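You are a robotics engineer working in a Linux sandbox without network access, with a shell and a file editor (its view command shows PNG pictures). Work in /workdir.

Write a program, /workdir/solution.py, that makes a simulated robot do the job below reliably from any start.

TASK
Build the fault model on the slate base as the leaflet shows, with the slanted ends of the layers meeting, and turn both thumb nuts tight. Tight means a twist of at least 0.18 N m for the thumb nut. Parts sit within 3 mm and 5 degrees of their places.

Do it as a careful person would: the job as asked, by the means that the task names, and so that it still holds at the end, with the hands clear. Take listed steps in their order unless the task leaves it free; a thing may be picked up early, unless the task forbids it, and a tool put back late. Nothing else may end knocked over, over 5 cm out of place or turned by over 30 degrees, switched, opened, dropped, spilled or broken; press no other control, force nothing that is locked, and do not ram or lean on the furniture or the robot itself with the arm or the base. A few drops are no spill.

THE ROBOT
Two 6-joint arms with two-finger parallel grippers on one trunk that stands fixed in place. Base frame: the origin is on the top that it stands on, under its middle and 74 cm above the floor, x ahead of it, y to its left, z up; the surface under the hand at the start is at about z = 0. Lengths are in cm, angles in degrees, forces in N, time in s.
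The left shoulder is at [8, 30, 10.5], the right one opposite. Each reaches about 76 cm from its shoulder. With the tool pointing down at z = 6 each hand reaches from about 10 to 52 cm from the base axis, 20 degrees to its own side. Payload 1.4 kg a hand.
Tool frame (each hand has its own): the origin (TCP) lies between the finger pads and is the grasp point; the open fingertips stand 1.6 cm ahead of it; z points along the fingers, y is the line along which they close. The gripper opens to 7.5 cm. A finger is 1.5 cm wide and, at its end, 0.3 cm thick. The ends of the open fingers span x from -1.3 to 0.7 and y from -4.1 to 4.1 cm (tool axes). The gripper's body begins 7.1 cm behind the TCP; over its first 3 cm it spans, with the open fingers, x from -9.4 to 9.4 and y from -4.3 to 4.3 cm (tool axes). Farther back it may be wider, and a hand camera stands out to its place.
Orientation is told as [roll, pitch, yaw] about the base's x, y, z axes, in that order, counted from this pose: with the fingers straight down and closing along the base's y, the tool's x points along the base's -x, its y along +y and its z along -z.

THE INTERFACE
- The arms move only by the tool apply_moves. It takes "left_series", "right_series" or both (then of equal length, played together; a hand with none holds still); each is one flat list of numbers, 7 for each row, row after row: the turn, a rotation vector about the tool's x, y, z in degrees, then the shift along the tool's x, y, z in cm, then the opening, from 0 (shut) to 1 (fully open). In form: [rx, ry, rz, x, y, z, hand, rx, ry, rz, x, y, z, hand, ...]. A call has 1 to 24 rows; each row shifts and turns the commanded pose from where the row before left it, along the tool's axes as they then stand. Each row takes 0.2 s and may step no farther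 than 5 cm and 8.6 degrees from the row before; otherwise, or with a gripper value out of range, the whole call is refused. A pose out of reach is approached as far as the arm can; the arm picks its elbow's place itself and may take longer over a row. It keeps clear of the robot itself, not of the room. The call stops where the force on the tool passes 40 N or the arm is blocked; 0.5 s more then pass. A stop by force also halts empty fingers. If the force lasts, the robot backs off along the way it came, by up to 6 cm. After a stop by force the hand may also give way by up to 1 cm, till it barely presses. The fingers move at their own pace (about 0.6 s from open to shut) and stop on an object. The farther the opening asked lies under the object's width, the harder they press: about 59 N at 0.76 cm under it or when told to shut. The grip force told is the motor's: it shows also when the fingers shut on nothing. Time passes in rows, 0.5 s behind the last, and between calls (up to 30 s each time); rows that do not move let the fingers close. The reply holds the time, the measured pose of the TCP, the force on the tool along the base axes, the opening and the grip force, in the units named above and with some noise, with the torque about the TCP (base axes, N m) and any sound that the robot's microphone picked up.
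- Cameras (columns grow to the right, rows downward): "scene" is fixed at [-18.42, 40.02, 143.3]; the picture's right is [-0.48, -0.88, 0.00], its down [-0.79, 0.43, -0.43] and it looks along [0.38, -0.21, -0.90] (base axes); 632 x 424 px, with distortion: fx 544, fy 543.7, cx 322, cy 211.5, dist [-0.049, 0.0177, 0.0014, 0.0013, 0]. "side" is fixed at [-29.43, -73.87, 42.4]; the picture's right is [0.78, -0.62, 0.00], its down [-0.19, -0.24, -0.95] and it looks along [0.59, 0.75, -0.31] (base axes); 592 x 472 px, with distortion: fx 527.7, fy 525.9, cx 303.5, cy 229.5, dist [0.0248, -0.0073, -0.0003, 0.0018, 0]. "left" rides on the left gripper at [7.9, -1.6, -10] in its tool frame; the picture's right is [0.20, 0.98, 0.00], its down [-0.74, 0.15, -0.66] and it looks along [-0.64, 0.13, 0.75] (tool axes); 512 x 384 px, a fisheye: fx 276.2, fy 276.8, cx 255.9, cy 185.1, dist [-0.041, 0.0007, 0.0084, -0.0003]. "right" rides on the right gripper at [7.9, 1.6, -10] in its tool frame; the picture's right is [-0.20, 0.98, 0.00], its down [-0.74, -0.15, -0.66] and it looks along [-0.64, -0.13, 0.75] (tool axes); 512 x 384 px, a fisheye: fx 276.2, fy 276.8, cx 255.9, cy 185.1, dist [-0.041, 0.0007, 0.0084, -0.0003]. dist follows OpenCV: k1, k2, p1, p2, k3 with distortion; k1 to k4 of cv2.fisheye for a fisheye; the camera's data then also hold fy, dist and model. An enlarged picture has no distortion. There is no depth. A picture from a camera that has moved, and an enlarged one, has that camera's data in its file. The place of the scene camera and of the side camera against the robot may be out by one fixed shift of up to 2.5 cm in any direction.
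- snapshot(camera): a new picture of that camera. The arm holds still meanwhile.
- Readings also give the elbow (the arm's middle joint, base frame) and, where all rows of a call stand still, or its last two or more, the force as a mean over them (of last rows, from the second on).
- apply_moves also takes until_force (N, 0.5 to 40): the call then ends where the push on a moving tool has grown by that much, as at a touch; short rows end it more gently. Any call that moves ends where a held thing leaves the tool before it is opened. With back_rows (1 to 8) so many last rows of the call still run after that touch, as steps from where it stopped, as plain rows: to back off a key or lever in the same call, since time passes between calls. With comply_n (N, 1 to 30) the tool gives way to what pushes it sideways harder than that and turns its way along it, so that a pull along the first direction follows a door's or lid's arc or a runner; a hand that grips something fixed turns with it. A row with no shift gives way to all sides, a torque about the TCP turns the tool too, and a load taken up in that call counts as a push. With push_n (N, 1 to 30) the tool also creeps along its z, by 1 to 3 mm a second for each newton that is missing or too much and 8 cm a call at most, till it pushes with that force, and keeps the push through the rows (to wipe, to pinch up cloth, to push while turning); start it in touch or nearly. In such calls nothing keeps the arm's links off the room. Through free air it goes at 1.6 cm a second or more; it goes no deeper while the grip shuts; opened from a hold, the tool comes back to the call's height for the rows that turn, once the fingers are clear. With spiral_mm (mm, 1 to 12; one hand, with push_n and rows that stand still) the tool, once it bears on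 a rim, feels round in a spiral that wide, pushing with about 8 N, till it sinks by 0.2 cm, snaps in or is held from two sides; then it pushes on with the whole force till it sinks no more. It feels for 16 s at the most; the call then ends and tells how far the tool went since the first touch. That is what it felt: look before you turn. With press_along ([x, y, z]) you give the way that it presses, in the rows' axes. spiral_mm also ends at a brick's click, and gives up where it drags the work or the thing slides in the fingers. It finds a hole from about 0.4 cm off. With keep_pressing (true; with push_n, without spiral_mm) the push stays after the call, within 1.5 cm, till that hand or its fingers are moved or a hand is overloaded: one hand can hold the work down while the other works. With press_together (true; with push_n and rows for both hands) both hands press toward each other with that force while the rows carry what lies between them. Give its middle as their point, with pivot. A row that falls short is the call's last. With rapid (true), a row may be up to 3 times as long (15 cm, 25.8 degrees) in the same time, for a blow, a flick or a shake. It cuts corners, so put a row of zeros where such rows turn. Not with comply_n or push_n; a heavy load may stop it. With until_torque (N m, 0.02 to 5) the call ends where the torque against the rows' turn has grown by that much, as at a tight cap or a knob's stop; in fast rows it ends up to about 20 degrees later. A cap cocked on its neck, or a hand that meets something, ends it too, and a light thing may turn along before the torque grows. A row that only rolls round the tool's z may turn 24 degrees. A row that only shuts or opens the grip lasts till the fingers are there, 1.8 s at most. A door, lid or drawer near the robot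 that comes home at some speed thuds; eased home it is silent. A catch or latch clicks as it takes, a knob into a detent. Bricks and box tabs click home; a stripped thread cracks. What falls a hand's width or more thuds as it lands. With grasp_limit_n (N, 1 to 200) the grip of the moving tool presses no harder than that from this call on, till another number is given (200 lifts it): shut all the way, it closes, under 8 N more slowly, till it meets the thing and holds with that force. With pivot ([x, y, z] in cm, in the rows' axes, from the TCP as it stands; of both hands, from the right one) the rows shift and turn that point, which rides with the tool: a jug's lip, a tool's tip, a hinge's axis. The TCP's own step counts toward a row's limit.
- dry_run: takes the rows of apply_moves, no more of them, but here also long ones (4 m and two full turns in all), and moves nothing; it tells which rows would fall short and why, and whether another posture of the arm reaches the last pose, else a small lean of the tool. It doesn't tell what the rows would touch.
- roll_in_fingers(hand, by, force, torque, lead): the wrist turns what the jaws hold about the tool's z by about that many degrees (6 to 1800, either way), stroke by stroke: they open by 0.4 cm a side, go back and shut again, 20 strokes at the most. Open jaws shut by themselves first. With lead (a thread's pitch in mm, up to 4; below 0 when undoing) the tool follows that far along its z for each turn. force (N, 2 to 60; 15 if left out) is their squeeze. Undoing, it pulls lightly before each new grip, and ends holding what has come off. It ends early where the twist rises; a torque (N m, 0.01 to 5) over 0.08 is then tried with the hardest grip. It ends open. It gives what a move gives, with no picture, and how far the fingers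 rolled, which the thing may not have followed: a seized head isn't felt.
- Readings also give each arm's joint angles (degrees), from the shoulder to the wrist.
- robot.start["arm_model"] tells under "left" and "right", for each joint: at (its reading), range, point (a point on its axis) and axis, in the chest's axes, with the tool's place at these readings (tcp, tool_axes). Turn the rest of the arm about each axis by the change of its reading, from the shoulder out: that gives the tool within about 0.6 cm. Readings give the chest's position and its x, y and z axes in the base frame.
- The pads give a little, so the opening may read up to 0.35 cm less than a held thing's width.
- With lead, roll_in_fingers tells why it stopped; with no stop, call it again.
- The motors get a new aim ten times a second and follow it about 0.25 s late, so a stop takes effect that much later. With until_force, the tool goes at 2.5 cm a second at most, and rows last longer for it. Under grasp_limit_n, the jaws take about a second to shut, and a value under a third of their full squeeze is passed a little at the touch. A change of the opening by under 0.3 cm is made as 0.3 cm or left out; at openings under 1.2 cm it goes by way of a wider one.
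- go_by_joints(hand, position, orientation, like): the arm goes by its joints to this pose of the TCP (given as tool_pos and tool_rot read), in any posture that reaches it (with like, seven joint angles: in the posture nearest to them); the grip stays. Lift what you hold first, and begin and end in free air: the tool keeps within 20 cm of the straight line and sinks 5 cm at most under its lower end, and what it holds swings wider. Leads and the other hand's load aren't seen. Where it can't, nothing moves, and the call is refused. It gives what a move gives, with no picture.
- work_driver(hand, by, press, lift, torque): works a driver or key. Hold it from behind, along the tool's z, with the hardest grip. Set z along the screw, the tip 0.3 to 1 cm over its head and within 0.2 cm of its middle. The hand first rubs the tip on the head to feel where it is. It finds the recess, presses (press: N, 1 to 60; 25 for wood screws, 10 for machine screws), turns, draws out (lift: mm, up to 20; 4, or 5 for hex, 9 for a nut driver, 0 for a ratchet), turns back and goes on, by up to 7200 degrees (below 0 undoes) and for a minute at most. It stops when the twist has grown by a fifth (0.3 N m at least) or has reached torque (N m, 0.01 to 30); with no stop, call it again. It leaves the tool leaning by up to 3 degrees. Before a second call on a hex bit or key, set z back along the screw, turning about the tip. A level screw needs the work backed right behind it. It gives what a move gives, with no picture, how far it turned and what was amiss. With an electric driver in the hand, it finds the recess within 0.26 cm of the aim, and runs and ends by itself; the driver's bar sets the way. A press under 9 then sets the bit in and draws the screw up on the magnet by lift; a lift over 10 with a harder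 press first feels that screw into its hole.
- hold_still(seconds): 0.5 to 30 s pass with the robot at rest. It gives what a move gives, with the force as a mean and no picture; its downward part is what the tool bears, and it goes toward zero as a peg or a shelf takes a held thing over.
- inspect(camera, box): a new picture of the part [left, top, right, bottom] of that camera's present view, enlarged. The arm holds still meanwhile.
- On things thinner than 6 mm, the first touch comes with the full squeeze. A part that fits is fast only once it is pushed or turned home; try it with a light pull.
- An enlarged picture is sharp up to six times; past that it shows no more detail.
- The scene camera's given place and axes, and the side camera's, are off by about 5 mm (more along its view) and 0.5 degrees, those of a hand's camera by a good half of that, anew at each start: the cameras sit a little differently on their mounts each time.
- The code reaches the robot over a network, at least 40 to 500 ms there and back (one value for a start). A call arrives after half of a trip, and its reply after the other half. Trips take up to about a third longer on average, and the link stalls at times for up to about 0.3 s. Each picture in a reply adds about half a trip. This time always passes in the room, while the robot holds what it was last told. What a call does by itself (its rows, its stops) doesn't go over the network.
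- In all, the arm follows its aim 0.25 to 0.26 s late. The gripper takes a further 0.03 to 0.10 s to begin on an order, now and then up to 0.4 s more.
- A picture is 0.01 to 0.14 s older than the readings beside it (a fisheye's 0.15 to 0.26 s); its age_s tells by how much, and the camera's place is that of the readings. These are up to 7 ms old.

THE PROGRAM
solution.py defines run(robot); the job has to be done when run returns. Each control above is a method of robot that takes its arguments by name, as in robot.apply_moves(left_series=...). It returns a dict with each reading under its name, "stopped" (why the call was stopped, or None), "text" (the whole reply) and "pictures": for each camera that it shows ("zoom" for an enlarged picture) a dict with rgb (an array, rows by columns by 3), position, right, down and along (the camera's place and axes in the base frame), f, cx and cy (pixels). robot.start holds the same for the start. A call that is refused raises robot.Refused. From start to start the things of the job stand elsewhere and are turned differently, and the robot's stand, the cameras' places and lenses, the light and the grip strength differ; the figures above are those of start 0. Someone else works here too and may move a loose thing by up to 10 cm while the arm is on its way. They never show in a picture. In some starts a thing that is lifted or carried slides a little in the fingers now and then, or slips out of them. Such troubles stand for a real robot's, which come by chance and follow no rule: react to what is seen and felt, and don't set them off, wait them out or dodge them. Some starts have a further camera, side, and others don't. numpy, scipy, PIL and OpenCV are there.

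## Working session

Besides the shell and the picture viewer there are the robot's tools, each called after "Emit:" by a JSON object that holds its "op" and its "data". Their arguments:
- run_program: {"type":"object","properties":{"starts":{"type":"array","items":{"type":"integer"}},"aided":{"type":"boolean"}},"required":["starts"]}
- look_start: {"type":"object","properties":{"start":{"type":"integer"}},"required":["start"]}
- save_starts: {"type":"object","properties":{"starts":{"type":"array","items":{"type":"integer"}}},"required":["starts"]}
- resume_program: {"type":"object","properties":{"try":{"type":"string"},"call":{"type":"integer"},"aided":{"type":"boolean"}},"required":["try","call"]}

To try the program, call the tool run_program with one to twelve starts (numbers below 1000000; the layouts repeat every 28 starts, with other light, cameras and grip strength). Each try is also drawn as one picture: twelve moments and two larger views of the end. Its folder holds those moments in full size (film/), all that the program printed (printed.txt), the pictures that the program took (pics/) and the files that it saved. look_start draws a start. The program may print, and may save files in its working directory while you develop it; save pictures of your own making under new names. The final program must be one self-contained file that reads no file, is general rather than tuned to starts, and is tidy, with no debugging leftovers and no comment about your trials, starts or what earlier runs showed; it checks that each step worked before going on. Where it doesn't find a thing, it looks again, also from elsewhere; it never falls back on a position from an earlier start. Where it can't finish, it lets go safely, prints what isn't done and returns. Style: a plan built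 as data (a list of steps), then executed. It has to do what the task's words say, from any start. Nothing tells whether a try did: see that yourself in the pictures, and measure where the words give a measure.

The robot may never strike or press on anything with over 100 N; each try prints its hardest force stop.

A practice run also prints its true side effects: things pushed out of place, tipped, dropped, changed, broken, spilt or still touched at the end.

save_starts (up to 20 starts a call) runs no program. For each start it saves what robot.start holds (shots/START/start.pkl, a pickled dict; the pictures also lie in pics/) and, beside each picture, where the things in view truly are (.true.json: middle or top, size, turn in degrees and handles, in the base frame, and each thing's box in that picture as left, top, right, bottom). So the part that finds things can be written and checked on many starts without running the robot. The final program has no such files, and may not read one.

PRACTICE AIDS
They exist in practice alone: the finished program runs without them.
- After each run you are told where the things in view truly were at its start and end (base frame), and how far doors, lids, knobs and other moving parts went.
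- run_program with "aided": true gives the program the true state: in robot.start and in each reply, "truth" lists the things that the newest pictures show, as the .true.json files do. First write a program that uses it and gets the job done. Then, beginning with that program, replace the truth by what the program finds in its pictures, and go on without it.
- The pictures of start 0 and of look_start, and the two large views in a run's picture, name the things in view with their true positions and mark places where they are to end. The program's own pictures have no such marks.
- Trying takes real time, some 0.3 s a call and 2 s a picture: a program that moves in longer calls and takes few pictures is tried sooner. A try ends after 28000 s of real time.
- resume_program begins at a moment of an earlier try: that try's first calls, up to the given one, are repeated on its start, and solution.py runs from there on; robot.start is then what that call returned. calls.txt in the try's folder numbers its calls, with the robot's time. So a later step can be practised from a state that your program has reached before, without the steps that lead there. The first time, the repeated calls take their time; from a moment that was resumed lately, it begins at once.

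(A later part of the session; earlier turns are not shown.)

```bash
cd /workdir && cat src/g_arm.py src/h_room.py
```

```text
# ---------------------------------------------------------------- moving an arm

SPARE = 1.5
SHORT = "out of reach"


class Trouble(Exception):
    """Something did not go as planned."""


def resample(path, step, swivel):
    """Poses along a path, step cm or swivel degrees apart, and closer at its start, bends and end."""
    moves = np.array([offset(A, B) for A, B in zip(path, path[1:])]) / np.repeat((swivel, step), 3)
    ways = moves / (np.linalg.norm(moves, axis=1, keepdims=True) + 1e-6)
    bends = np.r_[0, np.linalg.norm(np.diff(ways, axis=0), axis=1), 0]
    lengths = np.linalg.norm(moves.reshape(-1, 2, 3), axis=2).max(1) + 0.6 * (bends[1:] + bends[:-1])
    lengths = np.cumsum(np.r_[0, lengths + 1e-6])
    paces = np.ones(max(1, math.ceil(lengths[-1])))
    if len(paces) > 2:
        paces = np.r_[0.5, paces[1:], 0.5]
    places = np.interp(np.cumsum(paces) / paces.sum() * lengths[-1], lengths, np.arange(len(path)))
    return [blend(path[k], path[k + 1], t - k) for t in places for k in [min(int(t), len(path) - 2)]]


class Arm:
    """One arm. Its poses are true poses in the table's frame unless they are called commands."""

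    def __init__(self, room, side):
        start = room.robot.start
        self.room, self.side = room, side
        self.kin = Kinematics(start["arm_model"][side], np.array(start["chest position"]))
        self.outward = 1.0 if side == "left" else -1.0
        self.command = tool_pose(start, side)
        self.q, self.play = self.kin.inverse(self.command), 0.0
        self.model = ArmModel(room.estimate, self.kin, self.q)
        self.aperture = FULL_OPENING
        self.trim = np.zeros(3)
        self.load = self.grasp = None
        self.refused = np.zeros((0, 6))

    @property
    def tool(self):
        return self.model.tool(self.q, self.play)

    @property
    def opening(self):
        return self.room.reading[self.side + "_opening"]

    def update(self, swings=()):
        """Take the new reading; the foot's play lies on the side that it last came from."""
        q = self.kin.inverse(tool_pose(self.room.reading, self.side))
        if q is None:
            q = self.kin.joints(self.room.reading[self.side + "_joint angles"])
        far = [swing for swing in (self.q[0], *swings) if abs(swing - q[0]) > 0.8]
        self.play = np.sign(q[0] - far[-1]) if far else np.clip(self.play + (q[0] - self.q[0]) / 0.13, -1, 1)
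        self.q = q

    # What the arm can reach

    def joints(self, T):
        if T is None:
            return None
        q = self.kin.inverse(inv(self.model.stand()) @ T)
        return None if q is None else q - self.model.errors()[0]

    def margin(self, T):
        """Degrees to spare in the joints as they are read, and in the true elbow."""
        read = self.kin.margin(self.joints(T))
        true = self.kin.inverse(T) if read > 0 else None
        return min(read, -1.0 if true is None else true[2] + 74)

    def eased(self, T, pivot=None, most=30.0, spare=SPARE):
        """T, leant outward about a pivot as little as the joints demand; None if that doesn't help."""
        if self.margin(T) >= spare:
            return T
        pivot = T[:3, 3] if pivot is None else pivot
        axis = np.cross(pivot - self.kin.foot, UP)

        def leant(angle):
            return about(pivot, np.r_[axis * angle / np.linalg.norm(axis), 0, 0, 0]) @ T

        low, high = 0.0, next((a for a in np.linspace(0, most, 5)[1:] if self.margin(leant(a)) >= spare), None)
        if high is None:
            return None
        while high - low > 0.1:
            half = (low + high) / 2
            low, high = (low, half) if self.margin(leant(half)) >= spare else (half, high)
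        return leant(high)

    def balls(self):
        links = link_balls(self.kin, self.model.stand() @ self.kin.frames(self.q + self.model.errors()[0]))
        return np.vstack([links, moved(self.tool, hand_balls(self.opening))])

    def cargo(self):
        """Balls in the tool's frame for the hand and what it holds."""
        if self.load is None:
            return hand_balls(self.aperture)
        return np.vstack([hand_balls(self.opening), moved(inv(self.grasp), self.load.shape.balls)])

    def room_at(self, postures, cargo, obstacles, table=True):
        """How far the arm and a cargo keep off everything, in each of some postures."""
        frames = self.model.stand() @ self.kin.frames(np.array(postures) + self.model.errors()[0])
        links, hand = link_balls(self.kin, frames), moved(frames[:, 5] @ self.kin.home, cargo)
        upper = links[:, None, 1:4] - (0, 0, 0, 0.7)
        own = np.linalg.norm(hand[:, :, None, :3] - upper[..., :3], axis=3) - hand[:, :, 3:] - upper[..., 3]
        balls = np.concatenate([links[:, 3:], hand], 1).reshape(-1, 4)
        least = np.minimum(clearance(balls, obstacles), balls[:, 2] - balls[:, 3] if table else 99)
        return np.minimum(least.reshape(len(frames), -1).min(1), own.min((1, 2)))

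    def guard_at(self, postures):
        """How far some postures keep off the robot's guarded space, and off those that it has refused."""
        frames = self.kin.frames(np.array(postures))
        hand = moved(frames[:, 5] @ self.kin.home, hand_balls(FULL_OPENING))
        balls = np.concatenate([link_balls(self.kin, frames)[:, 5:], hand], 1)
        outside = clearance(balls.reshape(-1, 4), self.room.guarded).reshape(len(frames), -1).min(1)
        return outside, self.span(np.array(postures)[:, None], self.refused).min(1, initial=99) - 3

    def leeway(self, poses, cargo, obstacles, table=True):
        return self.room_at([self.joints(T) for T in poses], cargo, obstacles, table).min()

    def allows(self, poses, ask=False):
        """Whether the robot, which keeps clear of itself, goes to some poses; it may be asked about doubtful ones."""
        outside, untried = self.guard_at([self.joints(T) for T in poses])
        if untried.min() < 0 or outside.min() < (-2.5 if ask else 2):
            return False
        for T in itertools.compress(poses, outside < 2):
            way = [self.command, *self.kin.forward(np.linspace(self.q, self.model.motor_joints(T), 12))]
            series = [float(value) for A, B in zip(way, way[1:]) for value in (*offset(A, B), 1)]
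            if "no clear posture" in self.room.robot.dry_run(**{self.side + "_series": series})["text"]:
                return False
        return True

    # Finding a way

    def polar(self, T):
        """Bearing, radius and height about the arm's foot."""
        x, y = T[:2, 3] - self.kin.foot[:2]
        return math.degrees(math.atan2(y, x)), math.hypot(x, y), T[2, 3]

    def at_polar(self, bearing, radius, height, heading=0.0, lean=0.0, sway=0.0):
        return (flat(*self.kin.foot[:2], bearing) @ flat(radius, 0, heading, height)
                @ turn(y=lean) @ turn(x=sway) @ pose(DOWN))

    def poses(self, postures):
        return self.model.stand() @ self.kin.forward(np.array(postures) + self.model.errors()[0])

    @staticmethod
    def span(a, b):
        """About how far the hand goes between two postures."""
        return np.linalg.norm((b - a) * (0.7, 0.6, 0.6, 0.4, 0.35, 0.22), axis=-1)

    def route(self, goal, margin, wary):
        """Postures on a free way to a pose, low if a thing is carried; near its ends it may be as tight as they are."""
        cargo, obstacles = self.cargo(), self.room.obstacles(self)
        ends = [self.joints(self.tool), self.joints(goal)]
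        if self.kin.margin(ends[1]) < 0:
            raise Trouble("the %s arm can't reach a pose" % self.side)
        ends = np.array([self.q if ends[0] is None else ends[0], ends[1]])

        def spaces(postures):
            outside, untried = self.guard_at(postures)
            return np.c_[self.room_at(postures, cargo, obstacles), outside - wary, untried]

        tight, height = spaces(ends) - 0.15, max(self.tool[2, 3], goal[2, 3], 8.0) + (0 if self.load else 15)
        for wide, slope, rise, effort in ((margin + 1, 0.3, 3, 100), (margin, 0.15, 5, 200), (margin, 0.1, 14, 400),
                                          (margin / 2, 0.05, 99, 1500)):
            def blocked(a, b):
                """None for a free move, else the postures up to where it is free."""
                postures = np.linspace(a, b, 2 + int(self.span(a, b) / 1.2))
                need = np.minimum((tight + slope * self.span(postures[:, None], ends)[..., None]).min(1), wide)
                clear = (spaces(postures) >= need).all(1) & (self.poses(postures)[:, 2, 3] < height + rise)
                return None if clear.all() else postures[:np.argmin(clear)]

            way = self.explore(ends, blocked, effort)
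            if way:
                return self.shorten(way, blocked)
        raise Trouble("the %s arm has no free way" % self.side)

    def posture_near(self, ends, rng):
        """A posture by chance near the straight way between two; often one with the hand only shifted."""
        q = ends[0] + rng.choice([0, 1, rng.uniform()]) * (ends[1] - ends[0])
        spread = rng.choice([8, 16, 30])
        near = self.joints(self.eased(shift(*rng.normal(0, spread / 3, 3)) @ self.poses(q))) if rng.uniform() < 0.6 else None
        if near is None:
            near = q + rng.normal(0, spread, 6) * (1, 1, 1, 1, 0.6, 1.3)
        low, high = self.kin.limits[:, 0] + 2 * SPARE, self.kin.limits[:, 1] - 2 * SPARE
        low[[2, 4]], high[4] = (-55, -50), 50
        return np.clip(near, low, high)

    def explore(self, ends, blocked, effort):
        """Grow a tree of free moves from either end till the two meet."""
        rng = np.random.default_rng(0)
        trees = [[[end]] for end in ends]

        def grow(tree, aim):
            way = tree[int(np.argmin(self.span(np.array([way[-1] for way in tree]), aim)))]
            part = blocked(way[-1], aim)
            if part is None or len(part) > 2:
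                tree.append(way + [aim if part is None else part[-2]])
            return part is None

        if grow(trees[0], ends[1]):
            return trees[0][-1]
        for k in range(effort):
            mine, other = trees[k % 2], trees[1 - k % 2]
            count = len(mine)
            grow(mine, self.posture_near(ends, rng))
            if len(mine) > count and grow(other, mine[-1][-1]):
                return trees[0][-1] + trees[1][-1][-2::-1]
        return None

    @staticmethod
    def shorten(way, blocked):
        """Cut corners again and again, and leave out those that aren't needed."""
        for share in (0.5, 0.25) * 4:
            cut = way[:1]
            for corner, after in zip(way[1:], way[2:]):
                pair = [corner + share * (end - corner) for end in (cut[-1], after)]
                if blocked(cut[-1], after) is not None:
                    cut += pair if blocked(*pair) is None else [corner]
            way = cut + way[-1:]
        return way

    # Moving

    def rows(self, poses):
        """Rows for apply_moves, each with the command and the foot's angle that it leads to."""
        out, last = [], self.command
        for T in poses:
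            q = self.model.motor_joints(T)
            if q is None:
                raise Trouble("the %s arm is too short for a move" % self.side)
            q = np.clip(q, self.kin.limits[:, 0] + 0.3, self.kin.limits[:, 1] - 0.3)
            first, aim = last, shift(*self.trim) @ self.kin.forward(q)
            distance, angle = gap(first, aim)
            n = max(1, math.ceil(max(distance / 4.9, angle / 8.5)))
            for k in range(1, n + 1):
                command = blend(first, aim, k / n)
                out.append(([*map(float, offset(last, command)), self.aperture / FULL_OPENING], command, q[0]))
                last = command
        return out

    def send(self, rows, **options):
        """Play rows; returns why they were stopped, or None."""
        for k in range(0, len(rows), 24):
            series, commands, swings = zip(*rows[k:k + 24])
            self.room.reading = reply = self.room.robot.apply_moves(**{self.side + "_series": sum(series, [])}, **options)
            stopped = reply["stopped"] or (SHORT if SHORT in reply["text"] else None)
            self.command = tool_pose(reply, self.side) if stopped else commands[-1]
            for arm in self.room.arms:
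                arm.update(swings if arm is self and not stopped else ())
            note_move(self, reply, stopped)  # dev
            if "meet the robot" in reply["text"]:
                self.refused = np.vstack([self.refused, self.q])
            if stopped:
                self.trim = np.zeros(3)
                return stopped
        return None

    def follow(self, poses, **options):
        stopped = self.send(self.rows(poses), **options)
        if stopped and (stopped != SHORT or gap(self.tool, poses[-1])[0] > 0.7):
            raise Trouble("the %s arm was stopped: %s" % (self.side, stopped))

    def travel(self, goal, margin=2.0):
        """Go to a pose by a free way; where the robot won't follow that, by one that keeps farther off it."""
        self.trim = np.zeros(3)
        for wary in (0.5, 2.5, 5.0):
            way = self.route(goal, margin, wary)
            postures = np.vstack([np.linspace(a, b, 2 + int(self.span(a, b) / 1.5)) for a, b in zip(way, way[1:])])
            path = resample(self.poses(postures), 3.2 if self.load else 4.2, 7.5)
            stopped = self.send(self.rows(path))
            if stopped != SHORT:
                break
        if stopped:
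            raise Trouble("the %s arm was stopped: %s" % (self.side, stopped))

    def line(self, goal, step=2.0):
        if goal is None:
            raise Trouble("the %s arm can't reach a pose" % self.side)
        start = self.tool
        n = math.ceil(max(gap(start, goal)[0] / 1.5, 1))
        self.follow(resample([blend(start, goal, k / n) for k in range(n + 1)], step, 3 * step))

    def settle(self, goal, across=0.06, upward=0.15, tries=5):
        """Trim the command till the tool has truly arrived, in spite of the joints' friction."""
        for _ in range(tries):
            miss = goal[:3, 3] - self.tool[:3, 3]
            if np.hypot(*miss[:2]) < across and abs(miss[2]) < upward:
                break
            if np.linalg.norm(miss) > 1.5:
                raise Trouble("the %s hand is held up" % self.side)
            self.trim = np.clip(self.trim + 0.8 * miss, -0.7, 0.7)
            self.follow([goal])

    def jaw_row(self, aperture):
        self.aperture = aperture
        return [([0.0] * 6 + [aperture / FULL_OPENING], self.command, self.q[0])]

    def set_jaws(self, aperture, **options):
        return self.send(self.jaw_row(aperture), **options)
# ---------------------------------------------------------------- what the robot knows of the room


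class Thing:
    """Something that rests at a spot, is built onto the base, is in a hand, or is missing."""

    def __init__(self, shape):
        self.shape, self.name = shape, shape.name
        self.kind = self.name.replace("left ", "").replace("right ", "")
        self.spot = self.base = self.seat = None

    @property
    def placed(self):
        return self.base.placed if self.base else self.spot is not None

    @property
    def T(self):
        return self.base.T @ self.seat if self.base else self.spot.model()[0]

    @property
    def centre(self):
        return apply(self.T, self.shape.middle)


class Room:
    def __init__(self, robot):
        self.robot, self.reading = robot, robot.start
        self.estimate = Estimate()
        self.scene = self.estimate.add(np.zeros(6), FixedEye.DEVIATION)
        self.arms = [Arm(self, "left"), Arm(self, "right")]
        self.base, self.leaflet = Thing(Base()), Thing(Leaflet())
        self.layers = [Thing(Layer(side, level)) for side in (-1, 1) for level in range(6)]
        self.nuts = [Thing(Nut()), Thing(Nut())]
        self.things = [self.base, self.leaflet] + self.layers + self.nuts
        feet = [arm.kin.foot for arm in self.arms]
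        self.fixtures = [(solid, np.eye(4)) for solid in fixed_solids(feet)]
        self.guarded = [(body, np.eye(4)) for body in guarded_bodies(feet)]
        self.mark_table()

    def mark_table(self):
        """What lies between the things and the robot's feet is table."""
        points = [thing.centre for thing in self.things if thing.placed] + [arm.kin.foot for arm in self.arms]
        self.table = Solid([(x, y, z) for x, y, _ in points + [(25, 0, 0)] for z in (-50, 50)])

    def fixed(self):
        """The robot's fixed parts, and the space where a tall thing that isn't found yet may stand."""
        unknown = [thing.shape.haunt for thing in (self.base, self.leaflet) if not thing.placed]
        return self.fixtures + [(solid, np.eye(4)) for solid in unknown]

    def loose(self):
        held = [arm.load for arm in self.arms]
        return [thing for thing in self.things if not thing.base and thing not in held]

    def missing(self):
        return [thing for thing in self.loose() if not thing.spot]

    def other(self, arm):
        return self.arms[arm is self.arms[0]]

    def bodies(self, without=()):
        return [(solid, T) for thing in self.things if thing.placed and thing not in without
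                for T in [thing.T] for solid in thing.shape.solids]

    def obstacles(self, arm, without=()):
        return self.fixed() + self.bodies(without) + [(Balls(self.other(arm).balls()), np.eye(4))]

    def rest(self, seconds=0.5):
        self.reading = self.robot.hold_still(seconds=seconds)
        for arm in self.arms:
            arm.update()

    # Pictures

    def view(self, picture, arm=None):
        view = View(picture)
        view.arm = arm
        view.eye = HandEye(arm.model, arm.q, arm.play, view.T) if arm else FixedEye(self.estimate, self.scene, view.T)
        view.T = view.eye.model()[0]
        view.robot = [(Balls(other.balls()), np.eye(4), 0.7) for other in self.arms if other is not arm]
        view.robot += [(solid, arm.tool, 0.15) for solid in hand_solids(arm.opening + 0.2)] if arm else []
        view.robot += [(other.load.shape.solid, other.tool @ inv(other.grasp), 0.2) for other in self.arms if other.load]
        return view

    def snapshot(self, arm=None):
        """A picture from a hand's camera, or from the scene camera."""
        if arm:
            self.rest()
        camera = arm.side if arm else "scene"
        return self.view(self.robot.snapshot(camera=camera)["pictures"][camera], arm)

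    def zoom(self, view, points, border):
        """An enlarged picture of the part of a view that holds some points."""
        pixels = view.project(points)
        size = np.array([view.width, view.height])
        low, high = np.clip(pixels.min(0) - border, 0, size - 24), np.clip(pixels.max(0) + border, 24, size)
        reply = self.robot.inspect(camera=view.arm.side if view.arm else "scene", box=[int(v) for v in (*low, *high)])
        return self.view(reply["pictures"]["zoom"], view.arm)

    def close_up(self, arm, centre, radius):
        """An enlarged picture, from a hand's camera, of what lies round a point."""
        view = self.snapshot(arm)
        return self.zoom(view, centre + radius * np.vstack([view.T[:3, :2].T, -view.T[:3, :2].T]), 0)

    def blockers(self, view, thing):
        back = inv(view.T)
        found = [(body, T, 0.05) for body, T in self.bodies([thing]) if not (thing.base and body in thing.base.shape.solids[:1])]
        found += [entry for entry in view.robot if entry[0] is not thing.shape.solid]
        return [(body, back @ T, grow) for body, T, grow in found]

    def fit(self, view, thing, spot, extra=0.0, part=None):
        """Fit a thing, or a part of it, near a spot; extra is a further covariance."""
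        view.T, shape = view.eye.model()[0], part or thing.shape
        T, covariance = self.estimate.expect(view.eye, spot)
        centre = apply(T, shape.middle)
        if centre[2] < 1 or not in_picture(view, view.pixels(centre), -0.3 * view.width):
            return Fit(T)
        fit = locate(view, shape, T, 2 * covariance + extra, self.blockers(view, thing))
        fit.world = view.T @ fit.T
        note_fit(view, thing, fit)  # dev
        return fit

    def pin(self, view, thing, fit, slack=3.0, swivel=10.0, T=None):
        """Give a thing a new spot, from a fit."""
        T = fit.world if T is None else T
        thing.spot = Spot(self.estimate, flat(T[0, 3], T[1, 3], yaw_of(T)), slack, swivel)
        self.estimate.record(view.eye, thing.spot, fit)
        self.estimate.solve()

    def learn_from(self, view, without=()):
        """Let the loose things that a hand's camera shows sharpen the estimate; forget those that aren't there."""
        for thing in [self.base] + self.layers:
            if thing.spot and thing not in without and np.linalg.norm(thing.centre - view.T[:3, 3]) < 45:
                fit = self.fit(view, thing, thing.spot)
                if fit.count >= 40 and fit.score > thing.shape.clear:
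                    self.estimate.record(view.eye, thing.spot, fit)
                elif fit.count >= 60 and fit.score < 0.4 and thing is not self.base:
                    log("    moved", thing.name)  # dev
                    thing.spot = None
        if self.estimate.fresh:
            self.estimate.solve()

    def refind(self, view, thing):
        """Measure a loose thing's place anew; False if it isn't close to its spot, or its twin lies there."""
        fit = self.fit(view, thing, thing.spot, leeway(0, 0, 3.0, 0.6, 0.6, 0))
        if fit.count < 20 or fit.score < thing.shape.clear:
            thing.spot = None
            return False
        self.pin(view, thing, fit, 0.6, 3.0, thing.T)
        for twin in self.loose():
            if twin.kind == thing.kind and twin.name != thing.name:
                other = locate(view, twin.shape, fit.T, leeway(*[0.3] * 3, *[0.1] * 3), self.blockers(view, thing))
                log("      twin %.2f %.2f" % (fit.merit(thing.shape), other.merit(twin.shape)))  # dev
                if other.merit(twin.shape) > fit.merit(thing.shape) + 0.08:
                    thing.spot, twin.spot = twin.spot, thing.spot
                    return False
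        return True

    def see_load(self, view, covariance):
        """Measure how the thing lies in the fingers; whether it is there."""
        arm = view.arm
        view.T = view.eye.model()[0]
        fit = locate(view, arm.load.shape, inv(view.T) @ arm.tool @ inv(arm.grasp), covariance, self.blockers(view, arm.load))
        note_fit(view, arm.load, fit)  # dev
        if fit.count < 20 or fit.score < arm.load.shape.clear - 0.1:
            return False
        arm.grasp = inv(view.T @ fit.T) @ arm.tool
        return True
```

```bash
cd /workdir && cat src/i_afind.py src/i_calibrate.py src/j_skills.py
```

```text
# ---------------------------------------------------------------- finding things

# Colours against that of the table's top, as logarithms: brightness, red over green, green over blue.
TINTS = {"top": (0, 0, 0), "black": (-0.4, -0.02, -0.08), "pink": (0.36, 0.2, -0.03), "red": (-0.2, 0.56, 0.13),
         "blue": (0.02, -0.21, -0.23), "cream": (0.45, 0.01, 0.03), "green": (-0.19, -0.21, 0.39),
         "yellow": (0.11, 0.13, 0.69), "amber": (-0.05, 0.25, 0.45)}
ARM_LENGTH = 72.0


class Survey:
    """Which tint each pixel of a view has, and which pixels show nothing that is known already."""

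    def __init__(self, room, view):
        self.room, self.view, self.suspects = room, view, []
        self.pixels = np.stack(np.meshgrid(np.arange(0.0, view.width, 4), np.arange(0.0, view.height, 4)), -1)
        rays = view.rays(self.pixels) @ view.T[:3, :3].T
        self.ground = view.T[:3, 3] + rays * (view.T[2, 3] / np.maximum(-rays[:, 2:], 0.2))
        self.known = ~in_picture(view, self.pixels.reshape(-1, 2), -1)
        for body, T, grow in view.robot + [(body, T, 1.0) for body, T in room.fixtures]:
            self.cover(body, T, grow)
        ahead = np.linalg.norm(self.ground - (30, 0, 0), axis=1) + 999 * self.known
        near = self.pixels.reshape(-1, 2)[ahead <= max(35, np.percentile(ahead, 15))].astype(int)
        light = np.log(cv2.GaussianBlur(view.levels, (0, 0), 0.7) + 10)
        light -= np.median(light[near[:, 1], near[:, 0]], 0)
        colour = np.dstack([light.mean(2), light[..., 0] - light[..., 1], light[..., 1] - light[..., 2]])
        like = {name: 1 / (1e-3 + np.square((colour - tint) * (0.45, 1, 1)).sum(2)) ** 3 for name, tint in TINTS.items()}
        total = sum(like.values())
        self.like = {name: (image / total).astype(np.float32) for name, image in like.items()}

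    def cover(self, body, T, grow):
        back = inv(T)
        self.known |= body.hides(apply(back, self.view.T[:3, 3]), apply(back, self.ground), grow)

    def match(self, shape, poses):
        """How well a shape's colour fills it, and ends round it, at each pose; and how much of it is in sight."""
        own = sum(self.like[tint] for tint in shape.tints)
        sight = (~self.known).reshape(self.pixels.shape[:2]).astype(np.float32)
        shares = []
        for points, images in ((shape.inside, [own]), (shape.around, [own, self.like["top"]])):
            pixels = self.view.project(points @ np.swapaxes(poses[:, :3, :3], 1, 2) + poses[:, None, :3, 3])
            seen = sample(sight, pixels / 4) * in_picture(self.view, pixels, 0)
            shares += [seen.mean(1)] + [(sample(image, pixels) * seen).sum(1) / (seen.sum(1) + 1e-6) for image in images]
        visible, filled, _, spilt, bare = shares
        return filled * (1 - spilt) * np.minimum(1, bare / shape.bare + 0.01 / shape.bare), visible

    def likeliest(self, shape, tried):
        """The best match of a shape on the table, away from places already tried: its score and its middle's pose."""
        own, pitch = sum(self.like[tint] for tint in shape.tints), shape.pitch
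        grid = np.stack(np.meshgrid(np.arange(0, ARM_LENGTH + 10, pitch), np.arange(-100, 100, pitch), 0), -1)[:, :, 0]
        pixels, places = self.view.project(grid + shape.inside.mean(0) * UP), grid.reshape(-1, 3)
        keep = cdist(places, [arm.kin.foot for arm in self.room.arms]).min(1) < ARM_LENGTH
        if shape.bare > 0.1:
            keep &= cv2.dilate(sample(own, pixels) * in_picture(self.view, pixels), np.ones((3, 3))).ravel() > 0.5
        for T in tried:
            keep &= np.linalg.norm(places - T[:3, 3], axis=1) > 5 * pitch
        places, best = places[keep], (0.0, None)
        for yaw in shape.headings if len(places) else ():
            poses = np.tile(turn(z=yaw) @ shift(-shape.middle[0]), (len(places), 1, 1))
            poses[:, :3, 3] += places
            score, visible = self.match(shape, poses)
            score *= np.clip(2 * visible / shape.in_sight - 1, 0, 1) * (0.9 + 0.1 * visible)
            if score.max() > best[0]:
                best = (score.max(), flat(*places[score.argmax(), :2], yaw))
        return best

    def identify(self, kin, middle):
        """Find out from an enlarged picture which of some like things lies at a pose, and give it its spot."""
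        room, first = self.room, kin[0].shape
        outline = np.vstack([first.around] + [solid.corners for solid in first.solids]) - (first.middle[0], 0, 0)
        view, fits = room.zoom(self.view, apply(middle, outline), 10), []
        doubt = leeway(0.7, 0.7, 5, first.pitch, first.pitch, 0.5)
        for thing in kin:
            tries, blockers = [], room.blockers(view, thing)
            for swivel in first.ways_round:
                T = middle @ turn(z=swivel) @ shift(-thing.shape.middle[0])
                tries.append(locate(view, thing.shape, inv(view.T) @ T, doubt, blockers))
            fit = max(tries, key=lambda fit: fit.score + fit.evidence(thing.shape) / 2)
            fit.world = view.T @ fit.T
            fits.append((fit.merit(thing.shape) - 1e-6 * thing.placed, thing, fit))
        _, thing, fit = max(fits, key=lambda entry: entry[0])
        note_fit(view, thing, fit)  # dev
        log("    identify", thing.name, *["%.2f/%.3f" % (f.score, f.evidence(t.shape)) for _, t, f in fits])  # dev
        if fit.count >= 20 and fit.score > (thing.shape.clear if fit.evidence(thing.shape) > 0.03 else 0.85):
            if thing.spot:
                next(other for other in kin if not other.spot).spot = thing.spot
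            room.pin(view, thing, fit)
            for other in kin:
                if other.spot and 0 < np.linalg.norm(other.centre - thing.centre) < 2.2:
                    other.spot = None
            for body, T in room.bodies([other for other in room.things if thing not in (other, other.base)]):
                self.cover(body, T, 0.2)

    def run(self):
        """Forget the spots that are seen to be empty, then look for all that is missing."""
        room = self.room
        for thing in room.layers + room.nuts:
            if thing.spot:
                near = np.array([shift(x, y) @ thing.T for x in (-0.5, 0, 0.5) for y in (-0.5, 0, 0.5)])
                score, visible = self.match(thing.shape, near)
                if visible.min() > 0.95 and score.max() < 0.3:
                    log("    gone", thing.name, score.max())  # dev
                    thing.spot = None
        for body, T in room.bodies():
            self.cover(body, T, 0.2)
        for name in dict.fromkeys(thing.kind for thing in room.missing()):
            kin, tried = [thing for thing in room.loose() if thing.kind == name], []
            while len(tried) < 5 and not all(thing.spot for thing in kin):
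                score, middle = max((self.likeliest(thing.shape, tried) for thing in kin), key=lambda entry: entry[0])
                if score < 0.4:
                    break
                log("    candidate", name, round(score, 2), middle[:2, 3], round(yaw_of(middle)))  # dev
                self.identify(kin, middle)
                tried.append(middle)
                if score > 0.55:
                    self.suspects.append(middle[:3, 3])

    def explains(self, points):
        """Whether the view shows bare table at each of some points."""
        pixels = self.view.project(points)[None]
        return ((sample(cv2.blur(self.like["top"], (5, 5)), pixels) > 0.7) & in_picture(self.view, pixels))[0]


def park(arm):
    """Swing an arm out to its own side."""
    if abs(arm.q[0] - 95 * arm.outward) > 5 or arm.tool[2, 3] < 12:
        arm.travel(arm.at_polar(95 * arm.outward, 24, 14, 0, -8))


def glance(room, arm=None):
    """See, without moving, whether things still lie where they did, and where they are if not."""
    views = [room.snapshot(each) for each in dict.fromkeys([arm, None])]
    if arm:
        room.learn_from(views[0])
    Survey(room, views[-1]).run()
    if arm and room.missing():
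        Survey(room, views[0]).run()


def lookouts(room, arm, suits=lambda T: True):
    """Some free poses over the table to look from."""
    rng, found, obstacles = np.random.default_rng(0), [], room.fixed() + room.bodies()
    for _ in range(20000):
        T = arm.at_polar(*rng.uniform((-110, 16, 8, -110, -40, -12), (110, 45, 24, 110, 10, 12)))
        if (suits(T) and room.table.height(T[:3, 3]) < 10 and arm.margin(T) > 7
                and arm.leeway([T], hand_balls(FULL_OPENING), obstacles + room.guarded) > 5):
            found.append(T)
            if len(found) == 80:
                break
    return found


def well_seen(T, points):
    """Which points on the table the camera of a hand at pose T sees steeply, and not behind the fingers."""
    rays = apply(inv(T), points) - CAMERA * (1, 0, 1)
    distance = np.linalg.norm(rays, axis=1)
    rays /= distance[:, None]
    return ((distance < 50) & (rays @ (-0.64, 0, 0.77) > 0.8) & (rays @ (-0.75, 0, 0.66) < 0.93)
            & (rays @ T[2, :3] < -0.6))


def search(room, wanted):
    """Look for all that is missing, from above and then from the hands, till the wanted things are found."""
    cells = dots(np.arange(3, ARM_LENGTH, 3.0), np.arange(-90, 91, 3.0), 0)
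    unseen, suspected = np.ones(len(cells)), np.zeros(len(cells), bool)

    def look(arm=None):
        survey = Survey(room, room.snapshot(arm))
        survey.run()
        room.mark_table()
        unseen[survey.explains(cells)] *= 0.2
        for place in survey.suspects:
            near = np.linalg.norm(cells - place, axis=1) < 5
            unseen[near & ~suspected], suspected[near] = 10, True
        unseen[clearance(np.c_[cells, np.zeros(len(cells))], room.bodies()) < 2] = 0
        log("   missing", [thing.name for thing in room.missing()])  # dev
        return not set(wanted) & set(room.missing())

    for arm in room.arms:
        park(arm)
    if look():
        return True
    views = [(arm, T, well_seen(T, cells)) for arm in room.arms for T in lookouts(room, arm)]
    for _ in range(min(14, len(views))):
        worth = unseen / (1 + np.maximum(room.table.height(cells), 0) / 6) ** 2
        arm, T, seen = views.pop(int(np.argmax([worth @ seen for _, _, seen in views])))
        park(room.other(arm))
        arm.aperture = arm.aperture if arm.load else FULL_OPENING
        if arm.leeway([T], arm.cargo(), room.obstacles(arm)) > 3:
            arm.travel(T, 3.0)
            if look(arm) or look():
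                return True
        unseen[seen] *= 0.1
    return False


def find(room, *things):
    """Make sure that the places of some things are known."""
    if set(things) & set(room.missing()) and not search(room, things):
        raise Trouble("not found: " + ", ".join(thing.name for thing in things if not thing.placed))
# ---------------------------------------------------------------- getting to know the arms


def in_full_view(T, point):
    """Whether the camera of a hand at pose T has a point close by and ahead of the fingers."""
    ray = apply(inv(T), point) - CAMERA * (1, 0, 1)
    return 0.9 * np.linalg.norm(ray) < ray @ (-0.35, 0, 0.94) < 40


def calibrate(room, arm):
    """Look at the base from the poses where the arm's model is least sure."""
    find(room, room.base, room.leaflet)
    park(room.other(arm))

    def doubt(T):
        q = arm.joints(T)
        eye = HandEye(arm.model, q, 0.0, arm.kin.forward(q))
        C, J = eye.model()
        J = adjoint(inv(C)) @ J * np.array([0.2, 0.2, 0.2, 1, 1, 1])[:, None]
        return np.trace(J @ room.estimate.covariance[np.ix_(eye.index, eye.index)] @ J.T)

    poses, seen = lookouts(room, arm, functools.partial(in_full_view, point=room.base.centre)), 0
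    for _ in range(min(12, len(poses))):
        T = poses.pop(int(np.argmax([doubt(T) / (60 + arm.span(arm.q, arm.joints(T))) for T in poses])))
        arm.travel(T, 4.0 if seen < 2 else 2.5)
        view = room.snapshot(arm)
        fit = room.fit(view, room.base, room.base.spot)
        if fit.count >= 60 and fit.score > room.base.shape.clear:
            room.estimate.record(view.eye, room.base.spot, fit)
            room.estimate.solve()
            room.learn_from(view, [room.base])
            seen += 1
        if seen == 7:
            return
    room.base.spot = None
    raise Trouble("the %s hand's camera doesn't find the base" % arm.side)


def see_base(room, view):
    """The base's pose as a hand's camera has it."""
    fit = room.fit(view, room.base, room.base.spot)
    if fit.count < 30:
        return room.base.T
    if fit.score < 0.42:
        room.base.spot = None
        raise Trouble("the base is not where it was")
    room.estimate.record(view.eye, room.base.spot, fit)
    room.estimate.solve()
    view.T = view.eye.model()[0]
    note_base(room, view.T @ fit.T)  # dev
    return view.T @ fit.T


def label_vote(room, view):
    """Above zero if the label seems to be at the base's -y: it is brighter than the slate beside it."""
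    T = see_base(room, view)
    T = inv(view.T) @ T
    side, levels = np.sign(inv(T)[1, 3]), []
    for xs in (np.linspace(-4.5, 4.5, 12), (-12, -10.5, -9, -7.5, 7.5, 9, 10.5, 12)):
        points = apply(T, np.vstack([dots(xs, [side * 5.95], z) for z in (0.8, 1.1, 1.4)]))
        points = points[unhidden(view, points, room.blockers(view, room.base))]
        if len(points) < 9:
            return 0.0
        levels.append(np.percentile(sample(view.levels, view.pixels(points)[None]).mean(2), 60))
    log("   label", side, math.log((levels[0] + 10) / (levels[1] + 10)))  # dev
    return -side * np.clip(math.log((levels[0] + 10) / (levels[1] + 10)) / 0.28 - 1, -1, 1)


def read_label(room):
    """Look at a long face of the base, and turn the base's frame so that the label is at -y."""
    find(room, room.base)
    base, votes = room.base.T, 0.0

    def faces_side(T):
        eye = apply(inv(base) @ T, CAMERA * (1, 0, 1))
        face = np.array([0, math.copysign(6, eye[1]), 1])
        return abs(eye[1]) - 6 > 0.45 * np.linalg.norm(eye - face) and in_full_view(T, apply(base, face))

    for arm in reversed(room.arms):
        for T in lookouts(room, arm, faces_side)[:4]:
            park(room.other(arm))
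            arm.travel(T)
            votes += label_vote(room, room.snapshot(arm))
            if abs(votes) > 1.5:
                room.base.spot = room.base.spot if votes > 0 else room.base.spot.turned_round()
                room.base.shape.headings = yaw_of(room.base.T) + np.arange(-80, 81, 10)
                return
    raise Trouble("the base's label can't be made out")
# ---------------------------------------------------------------- taking and putting down

LIFT = 4.5
IN_FINGERS = leeway(1.5, 3, 1.5, 0.4, 0.2, 0.3)


def lifted(arm, low):
    """The pose from which a hand goes down to a low one; None if it is out of reach."""
    poses = (arm.eased(shift(z=LIFT) @ low, most=12, spare=spare) for spare in (SPARE + 4, SPARE))
    return next((T for T in poses if T is not None), None)


def can_take(room, arm, thing, T, grasp, spare):
    """The jaws' aperture with which an arm can take a thing at pose T, or put it there; else None.

    It needs spare degrees in the joints, and a fifth of that in cm all round.
    """
    low = T @ grasp
    high = lifted(arm, low) if arm.margin(low) >= SPARE + spare else None
    if high is None:
        return None
    poses, obstacles = [low, blend(low, high, 0.4), high], room.fixtures + room.bodies([thing])
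    for aperture in thing.shape.apertures:
        if arm.leeway(poses, hand_balls(aperture), obstacles, False) > 0.2 * spare:
            return aperture if arm.allows(poses, spare < 3) else None
    return None


def approach(room, arm, thing, above, aperture):
    """Go to a pose above a thing and make sure of its place."""
    park(room.other(arm))
    arm.aperture = aperture
    arm.travel(above)
    view = room.snapshot(arm)
    found = room.refind(view, thing)
    room.learn_from(view, [thing])
    if room.missing():
        Survey(room, view).run()
    if not found:
        raise Trouble("the %s is not as it seemed" % thing.name)


def pick(room, arm, thing, grasp, aperture):
    """Take a thing and lift it; False if a close look shows that this grasp won't do."""
    approach(room, arm, thing, lifted(arm, thing.T @ grasp), aperture)
    aperture, low = can_take(room, arm, thing, thing.T, grasp, -0.7), thing.T @ grasp
    if not aperture:
        return False
    arm.aperture = min(arm.aperture, aperture)
    arm.line(lifted(arm, low))
    arm.line(shift(z=0.5) @ low)
    arm.settle(shift(z=0.5) @ low, 0.2, 0.25)
    arm.line(low)
    if arm.tool[2, 3] > low[2, 3] + 0.6:
        raise Trouble("something is in the way beside the %s" % thing.name)
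    arm.settle(low, 0.25, 0.13)
    arm.set_jaws(0.0)
    if abs(arm.opening - thing.shape.width) > 0.5:
        raise Trouble("the fingers missed the %s" % thing.name)
    arm.load, arm.grasp, thing.spot = thing, inv(thing.T) @ arm.tool, None
    arm.grasp = grasp @ shift(*(inv(grasp) @ arm.grasp)[:3, 3] * (1, 0, 1))
    arm.line(lifted(arm, low))
    if not room.see_load(room.snapshot(arm), IN_FINGERS):
        raise Trouble("the %s lies badly in the fingers" % thing.name)
    note_grasp(arm, grasp)  # dev
    return True


def space_round(room, thing, T):
    return clearance(moved(T, thing.shape.balls), room.fixtures + room.bodies([thing])).min()


def put_down(room, arm, T, aperture):
    thing, low = arm.load, T @ arm.grasp
    arm.travel(lifted(arm, low))
    glance(room, arm)
    if space_round(room, thing, T) < 0.4 or not can_take(room, arm, thing, T, arm.grasp, -1.0):
        raise Trouble("the place for the %s is no longer free" % thing.name)
    arm.line(shift(z=0.5) @ low)
    arm.settle(shift(z=0.5) @ low, 0.3, 0.2)
    arm.line(shift(z=-0.1) @ low)
    if arm.tool[2, 3] > low[2, 3] + 0.5:
        raise Trouble("something lies under the %s" % thing.name)
    arm.set_jaws(aperture)
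    arm.load, thing.spot = None, Spot(room.estimate, T, 0.4, 2.0)
    arm.line(lifted(arm, low))


def holds(room, thing, grasps, T, spare, arms=None):
    """The ways (arm, grasp, aperture) to hold a thing at pose T, in the order of the grasps."""
    for grasp, arm in itertools.product(grasps, arms or room.arms):
        aperture = can_take(room, arm, thing, T, grasp, spare)
        if aperture:
            yield arm, grasp, aperture


def resting_places(room, thing, now, ways, spare):
    """Free poses on the table for a thing, those on its way to the base first, each with a way to put it there."""
    start, goal = apply(now, thing.shape.middle), room.base.centre
    grid = dots(np.arange(12, 50, 3.0), np.arange(-60, 61, 3.0), 0)
    grid = grid[room.table.height(grid) < -4]
    space = clearance(np.c_[grid + UP, np.zeros(len(grid))], room.fixtures + room.bodies([thing]))
    cost = np.linalg.norm(grid - start, axis=1) + np.linalg.norm(grid - goal, axis=1) - 5 * np.minimum(space, 8)
    for k in np.argsort(cost):
        for swivel in (0, 25, -25, 50, -50, 75, -75, 100, -100, 130, -130, 160, -160) if space[k] > 4 else ():
            T = flat(*grid[k, :2], yaw_of(now) + swivel) @ shift(-thing.shape.middle[0])
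            near = [way for way in ways if way[0].margin(T @ way[1]) > SPARE + spare]
            if near and space_round(room, thing, T) > 1.5:
                yield T, (way for arm, grasp, _ in near for way in holds(room, thing, [grasp], T, spare, [arm]))


def set_down(room, arm):
    """Put whatever a hand holds on a free place on the table."""
    for spare in (6.0, 2.0):
        for T, ways in resting_places(room, arm.load, arm.tool @ inv(arm.grasp), [(arm, arm.grasp, None)], spare):
            for _, _, aperture in ways:
                return put_down(room, arm, T, aperture)
    raise Trouble("there is no place to put the %s down" % arm.load.name)


def bring(room, thing, arm, grasps, spare):
    """Put a thing down where an arm can take it with one of some grasps, or nearer to that; whether a hand could."""
    carrying = thing.shape.carrying_grasps()
    ways = list(itertools.islice(holds(room, thing, carrying, thing.T, spare), 12))

    def final(T, room_to_spare):
        return any(holds(room, thing, grasps[:3], T, room_to_spare, [arm]))

    def halfway(T, room_to_spare):
        return abs(T[1, 3]) < 15 and T[0, 3] < 35 and any(holds(room, thing, carrying[:4], T, room_to_spare, [arm]))

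    for suits, there in ((final, 8.0), (final, 5.0), (halfway, 5.0), (halfway, 3.0)) if ways else ():
        for T, carriers in resting_places(room, thing, thing.T, ways, there - 1):
            for carrier, grasp, aperture in carriers if suits(T, there) else ():
                log("  bring", thing.name, carrier.side, suits.__name__, spare, there, thing.centre, round(yaw_of(thing.T)), "->", T[:2, 3], round(yaw_of(T)))  # dev
                if pick(room, carrier, thing, grasp, can_take(room, carrier, thing, thing.T, grasp, spare)):
                    put_down(room, carrier, T, aperture)
                return True
    return False


def shove(room, thing):
    """Slide a thing with the sides of the fingers to where a hand can take it; whether there was a way to."""
    others, shape = room.fixtures + room.bodies([thing]), thing.shape
    for distance, heading in itertools.product((6, 4, 9), (90, -90, 0, 180)):
        frame = thing.T @ shift(shape.middle[0]) @ turn(z=heading)
        slide = shift(*frame[:3, 0] * distance)
        if (min(space_round(room, thing, blend(thing.T, slide @ thing.T, t)) for t in (0.5, 1)) < 0.3
                or not any(holds(room, thing, shape.carrying_grasps(), slide @ thing.T, 3.0))):
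            continue
        aperture = 5.0 if heading % 180 and shape.has_ends else shape.width / 2.5
        for arm, lean, way in itertools.product(room.arms, (0, 20, 35, 45, -20), (1, -1)):
            for behind in np.arange(2, 12, 0.5):
                start = frame @ grasp_pose(-behind, 0.35, lean, way)
                if clearance(moved(start, hand_balls(aperture)), [(shape.solid, thing.T)]).min() > 0.8:
                    break
            path = [lifted(arm, start), start, shift(*frame[:3, 0] * 0.8) @ slide @ start, lifted(arm, slide @ start)]
            if (all(T is not None and arm.margin(T) >= SPARE + 2 for T in path)
                    and arm.leeway(path, hand_balls(aperture), others, False) > 0.5 and arm.allows(path, True)):
                log("  shove", thing.name, arm.side, distance, heading, lean, way, behind)  # dev
                approach(room, arm, thing, path[0], aperture)
                correction = thing.T @ shift(shape.middle[0]) @ turn(z=heading) @ inv(frame)
                for T in path[1:]:
                    arm.line(arm.eased(correction @ T), 1.5)
                thing.spot = Spot(room.estimate, slide @ thing.T, 1.0, 6.0)
                return True
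    return False


def fetch(room, thing, arm, grasps):
    """Get a thing into a hand with one of some grasps, moving it first where that is needed."""
    for _ in range(6):
        for spare in (4.0, 2.0, 0.0):
            way = next(holds(room, thing, grasps, thing.T, spare, [arm]), None)
            if way and pick(room, arm, thing, *way[1:]):
                return
            if way or bring(room, thing, arm, grasps, spare) or (spare == 2.0 and shove(room, thing)):
                break
        else:
            raise Trouble("the %s is out of reach" % thing.name)
    raise Trouble("the %s can't be taken the right way" % thing.name)
```

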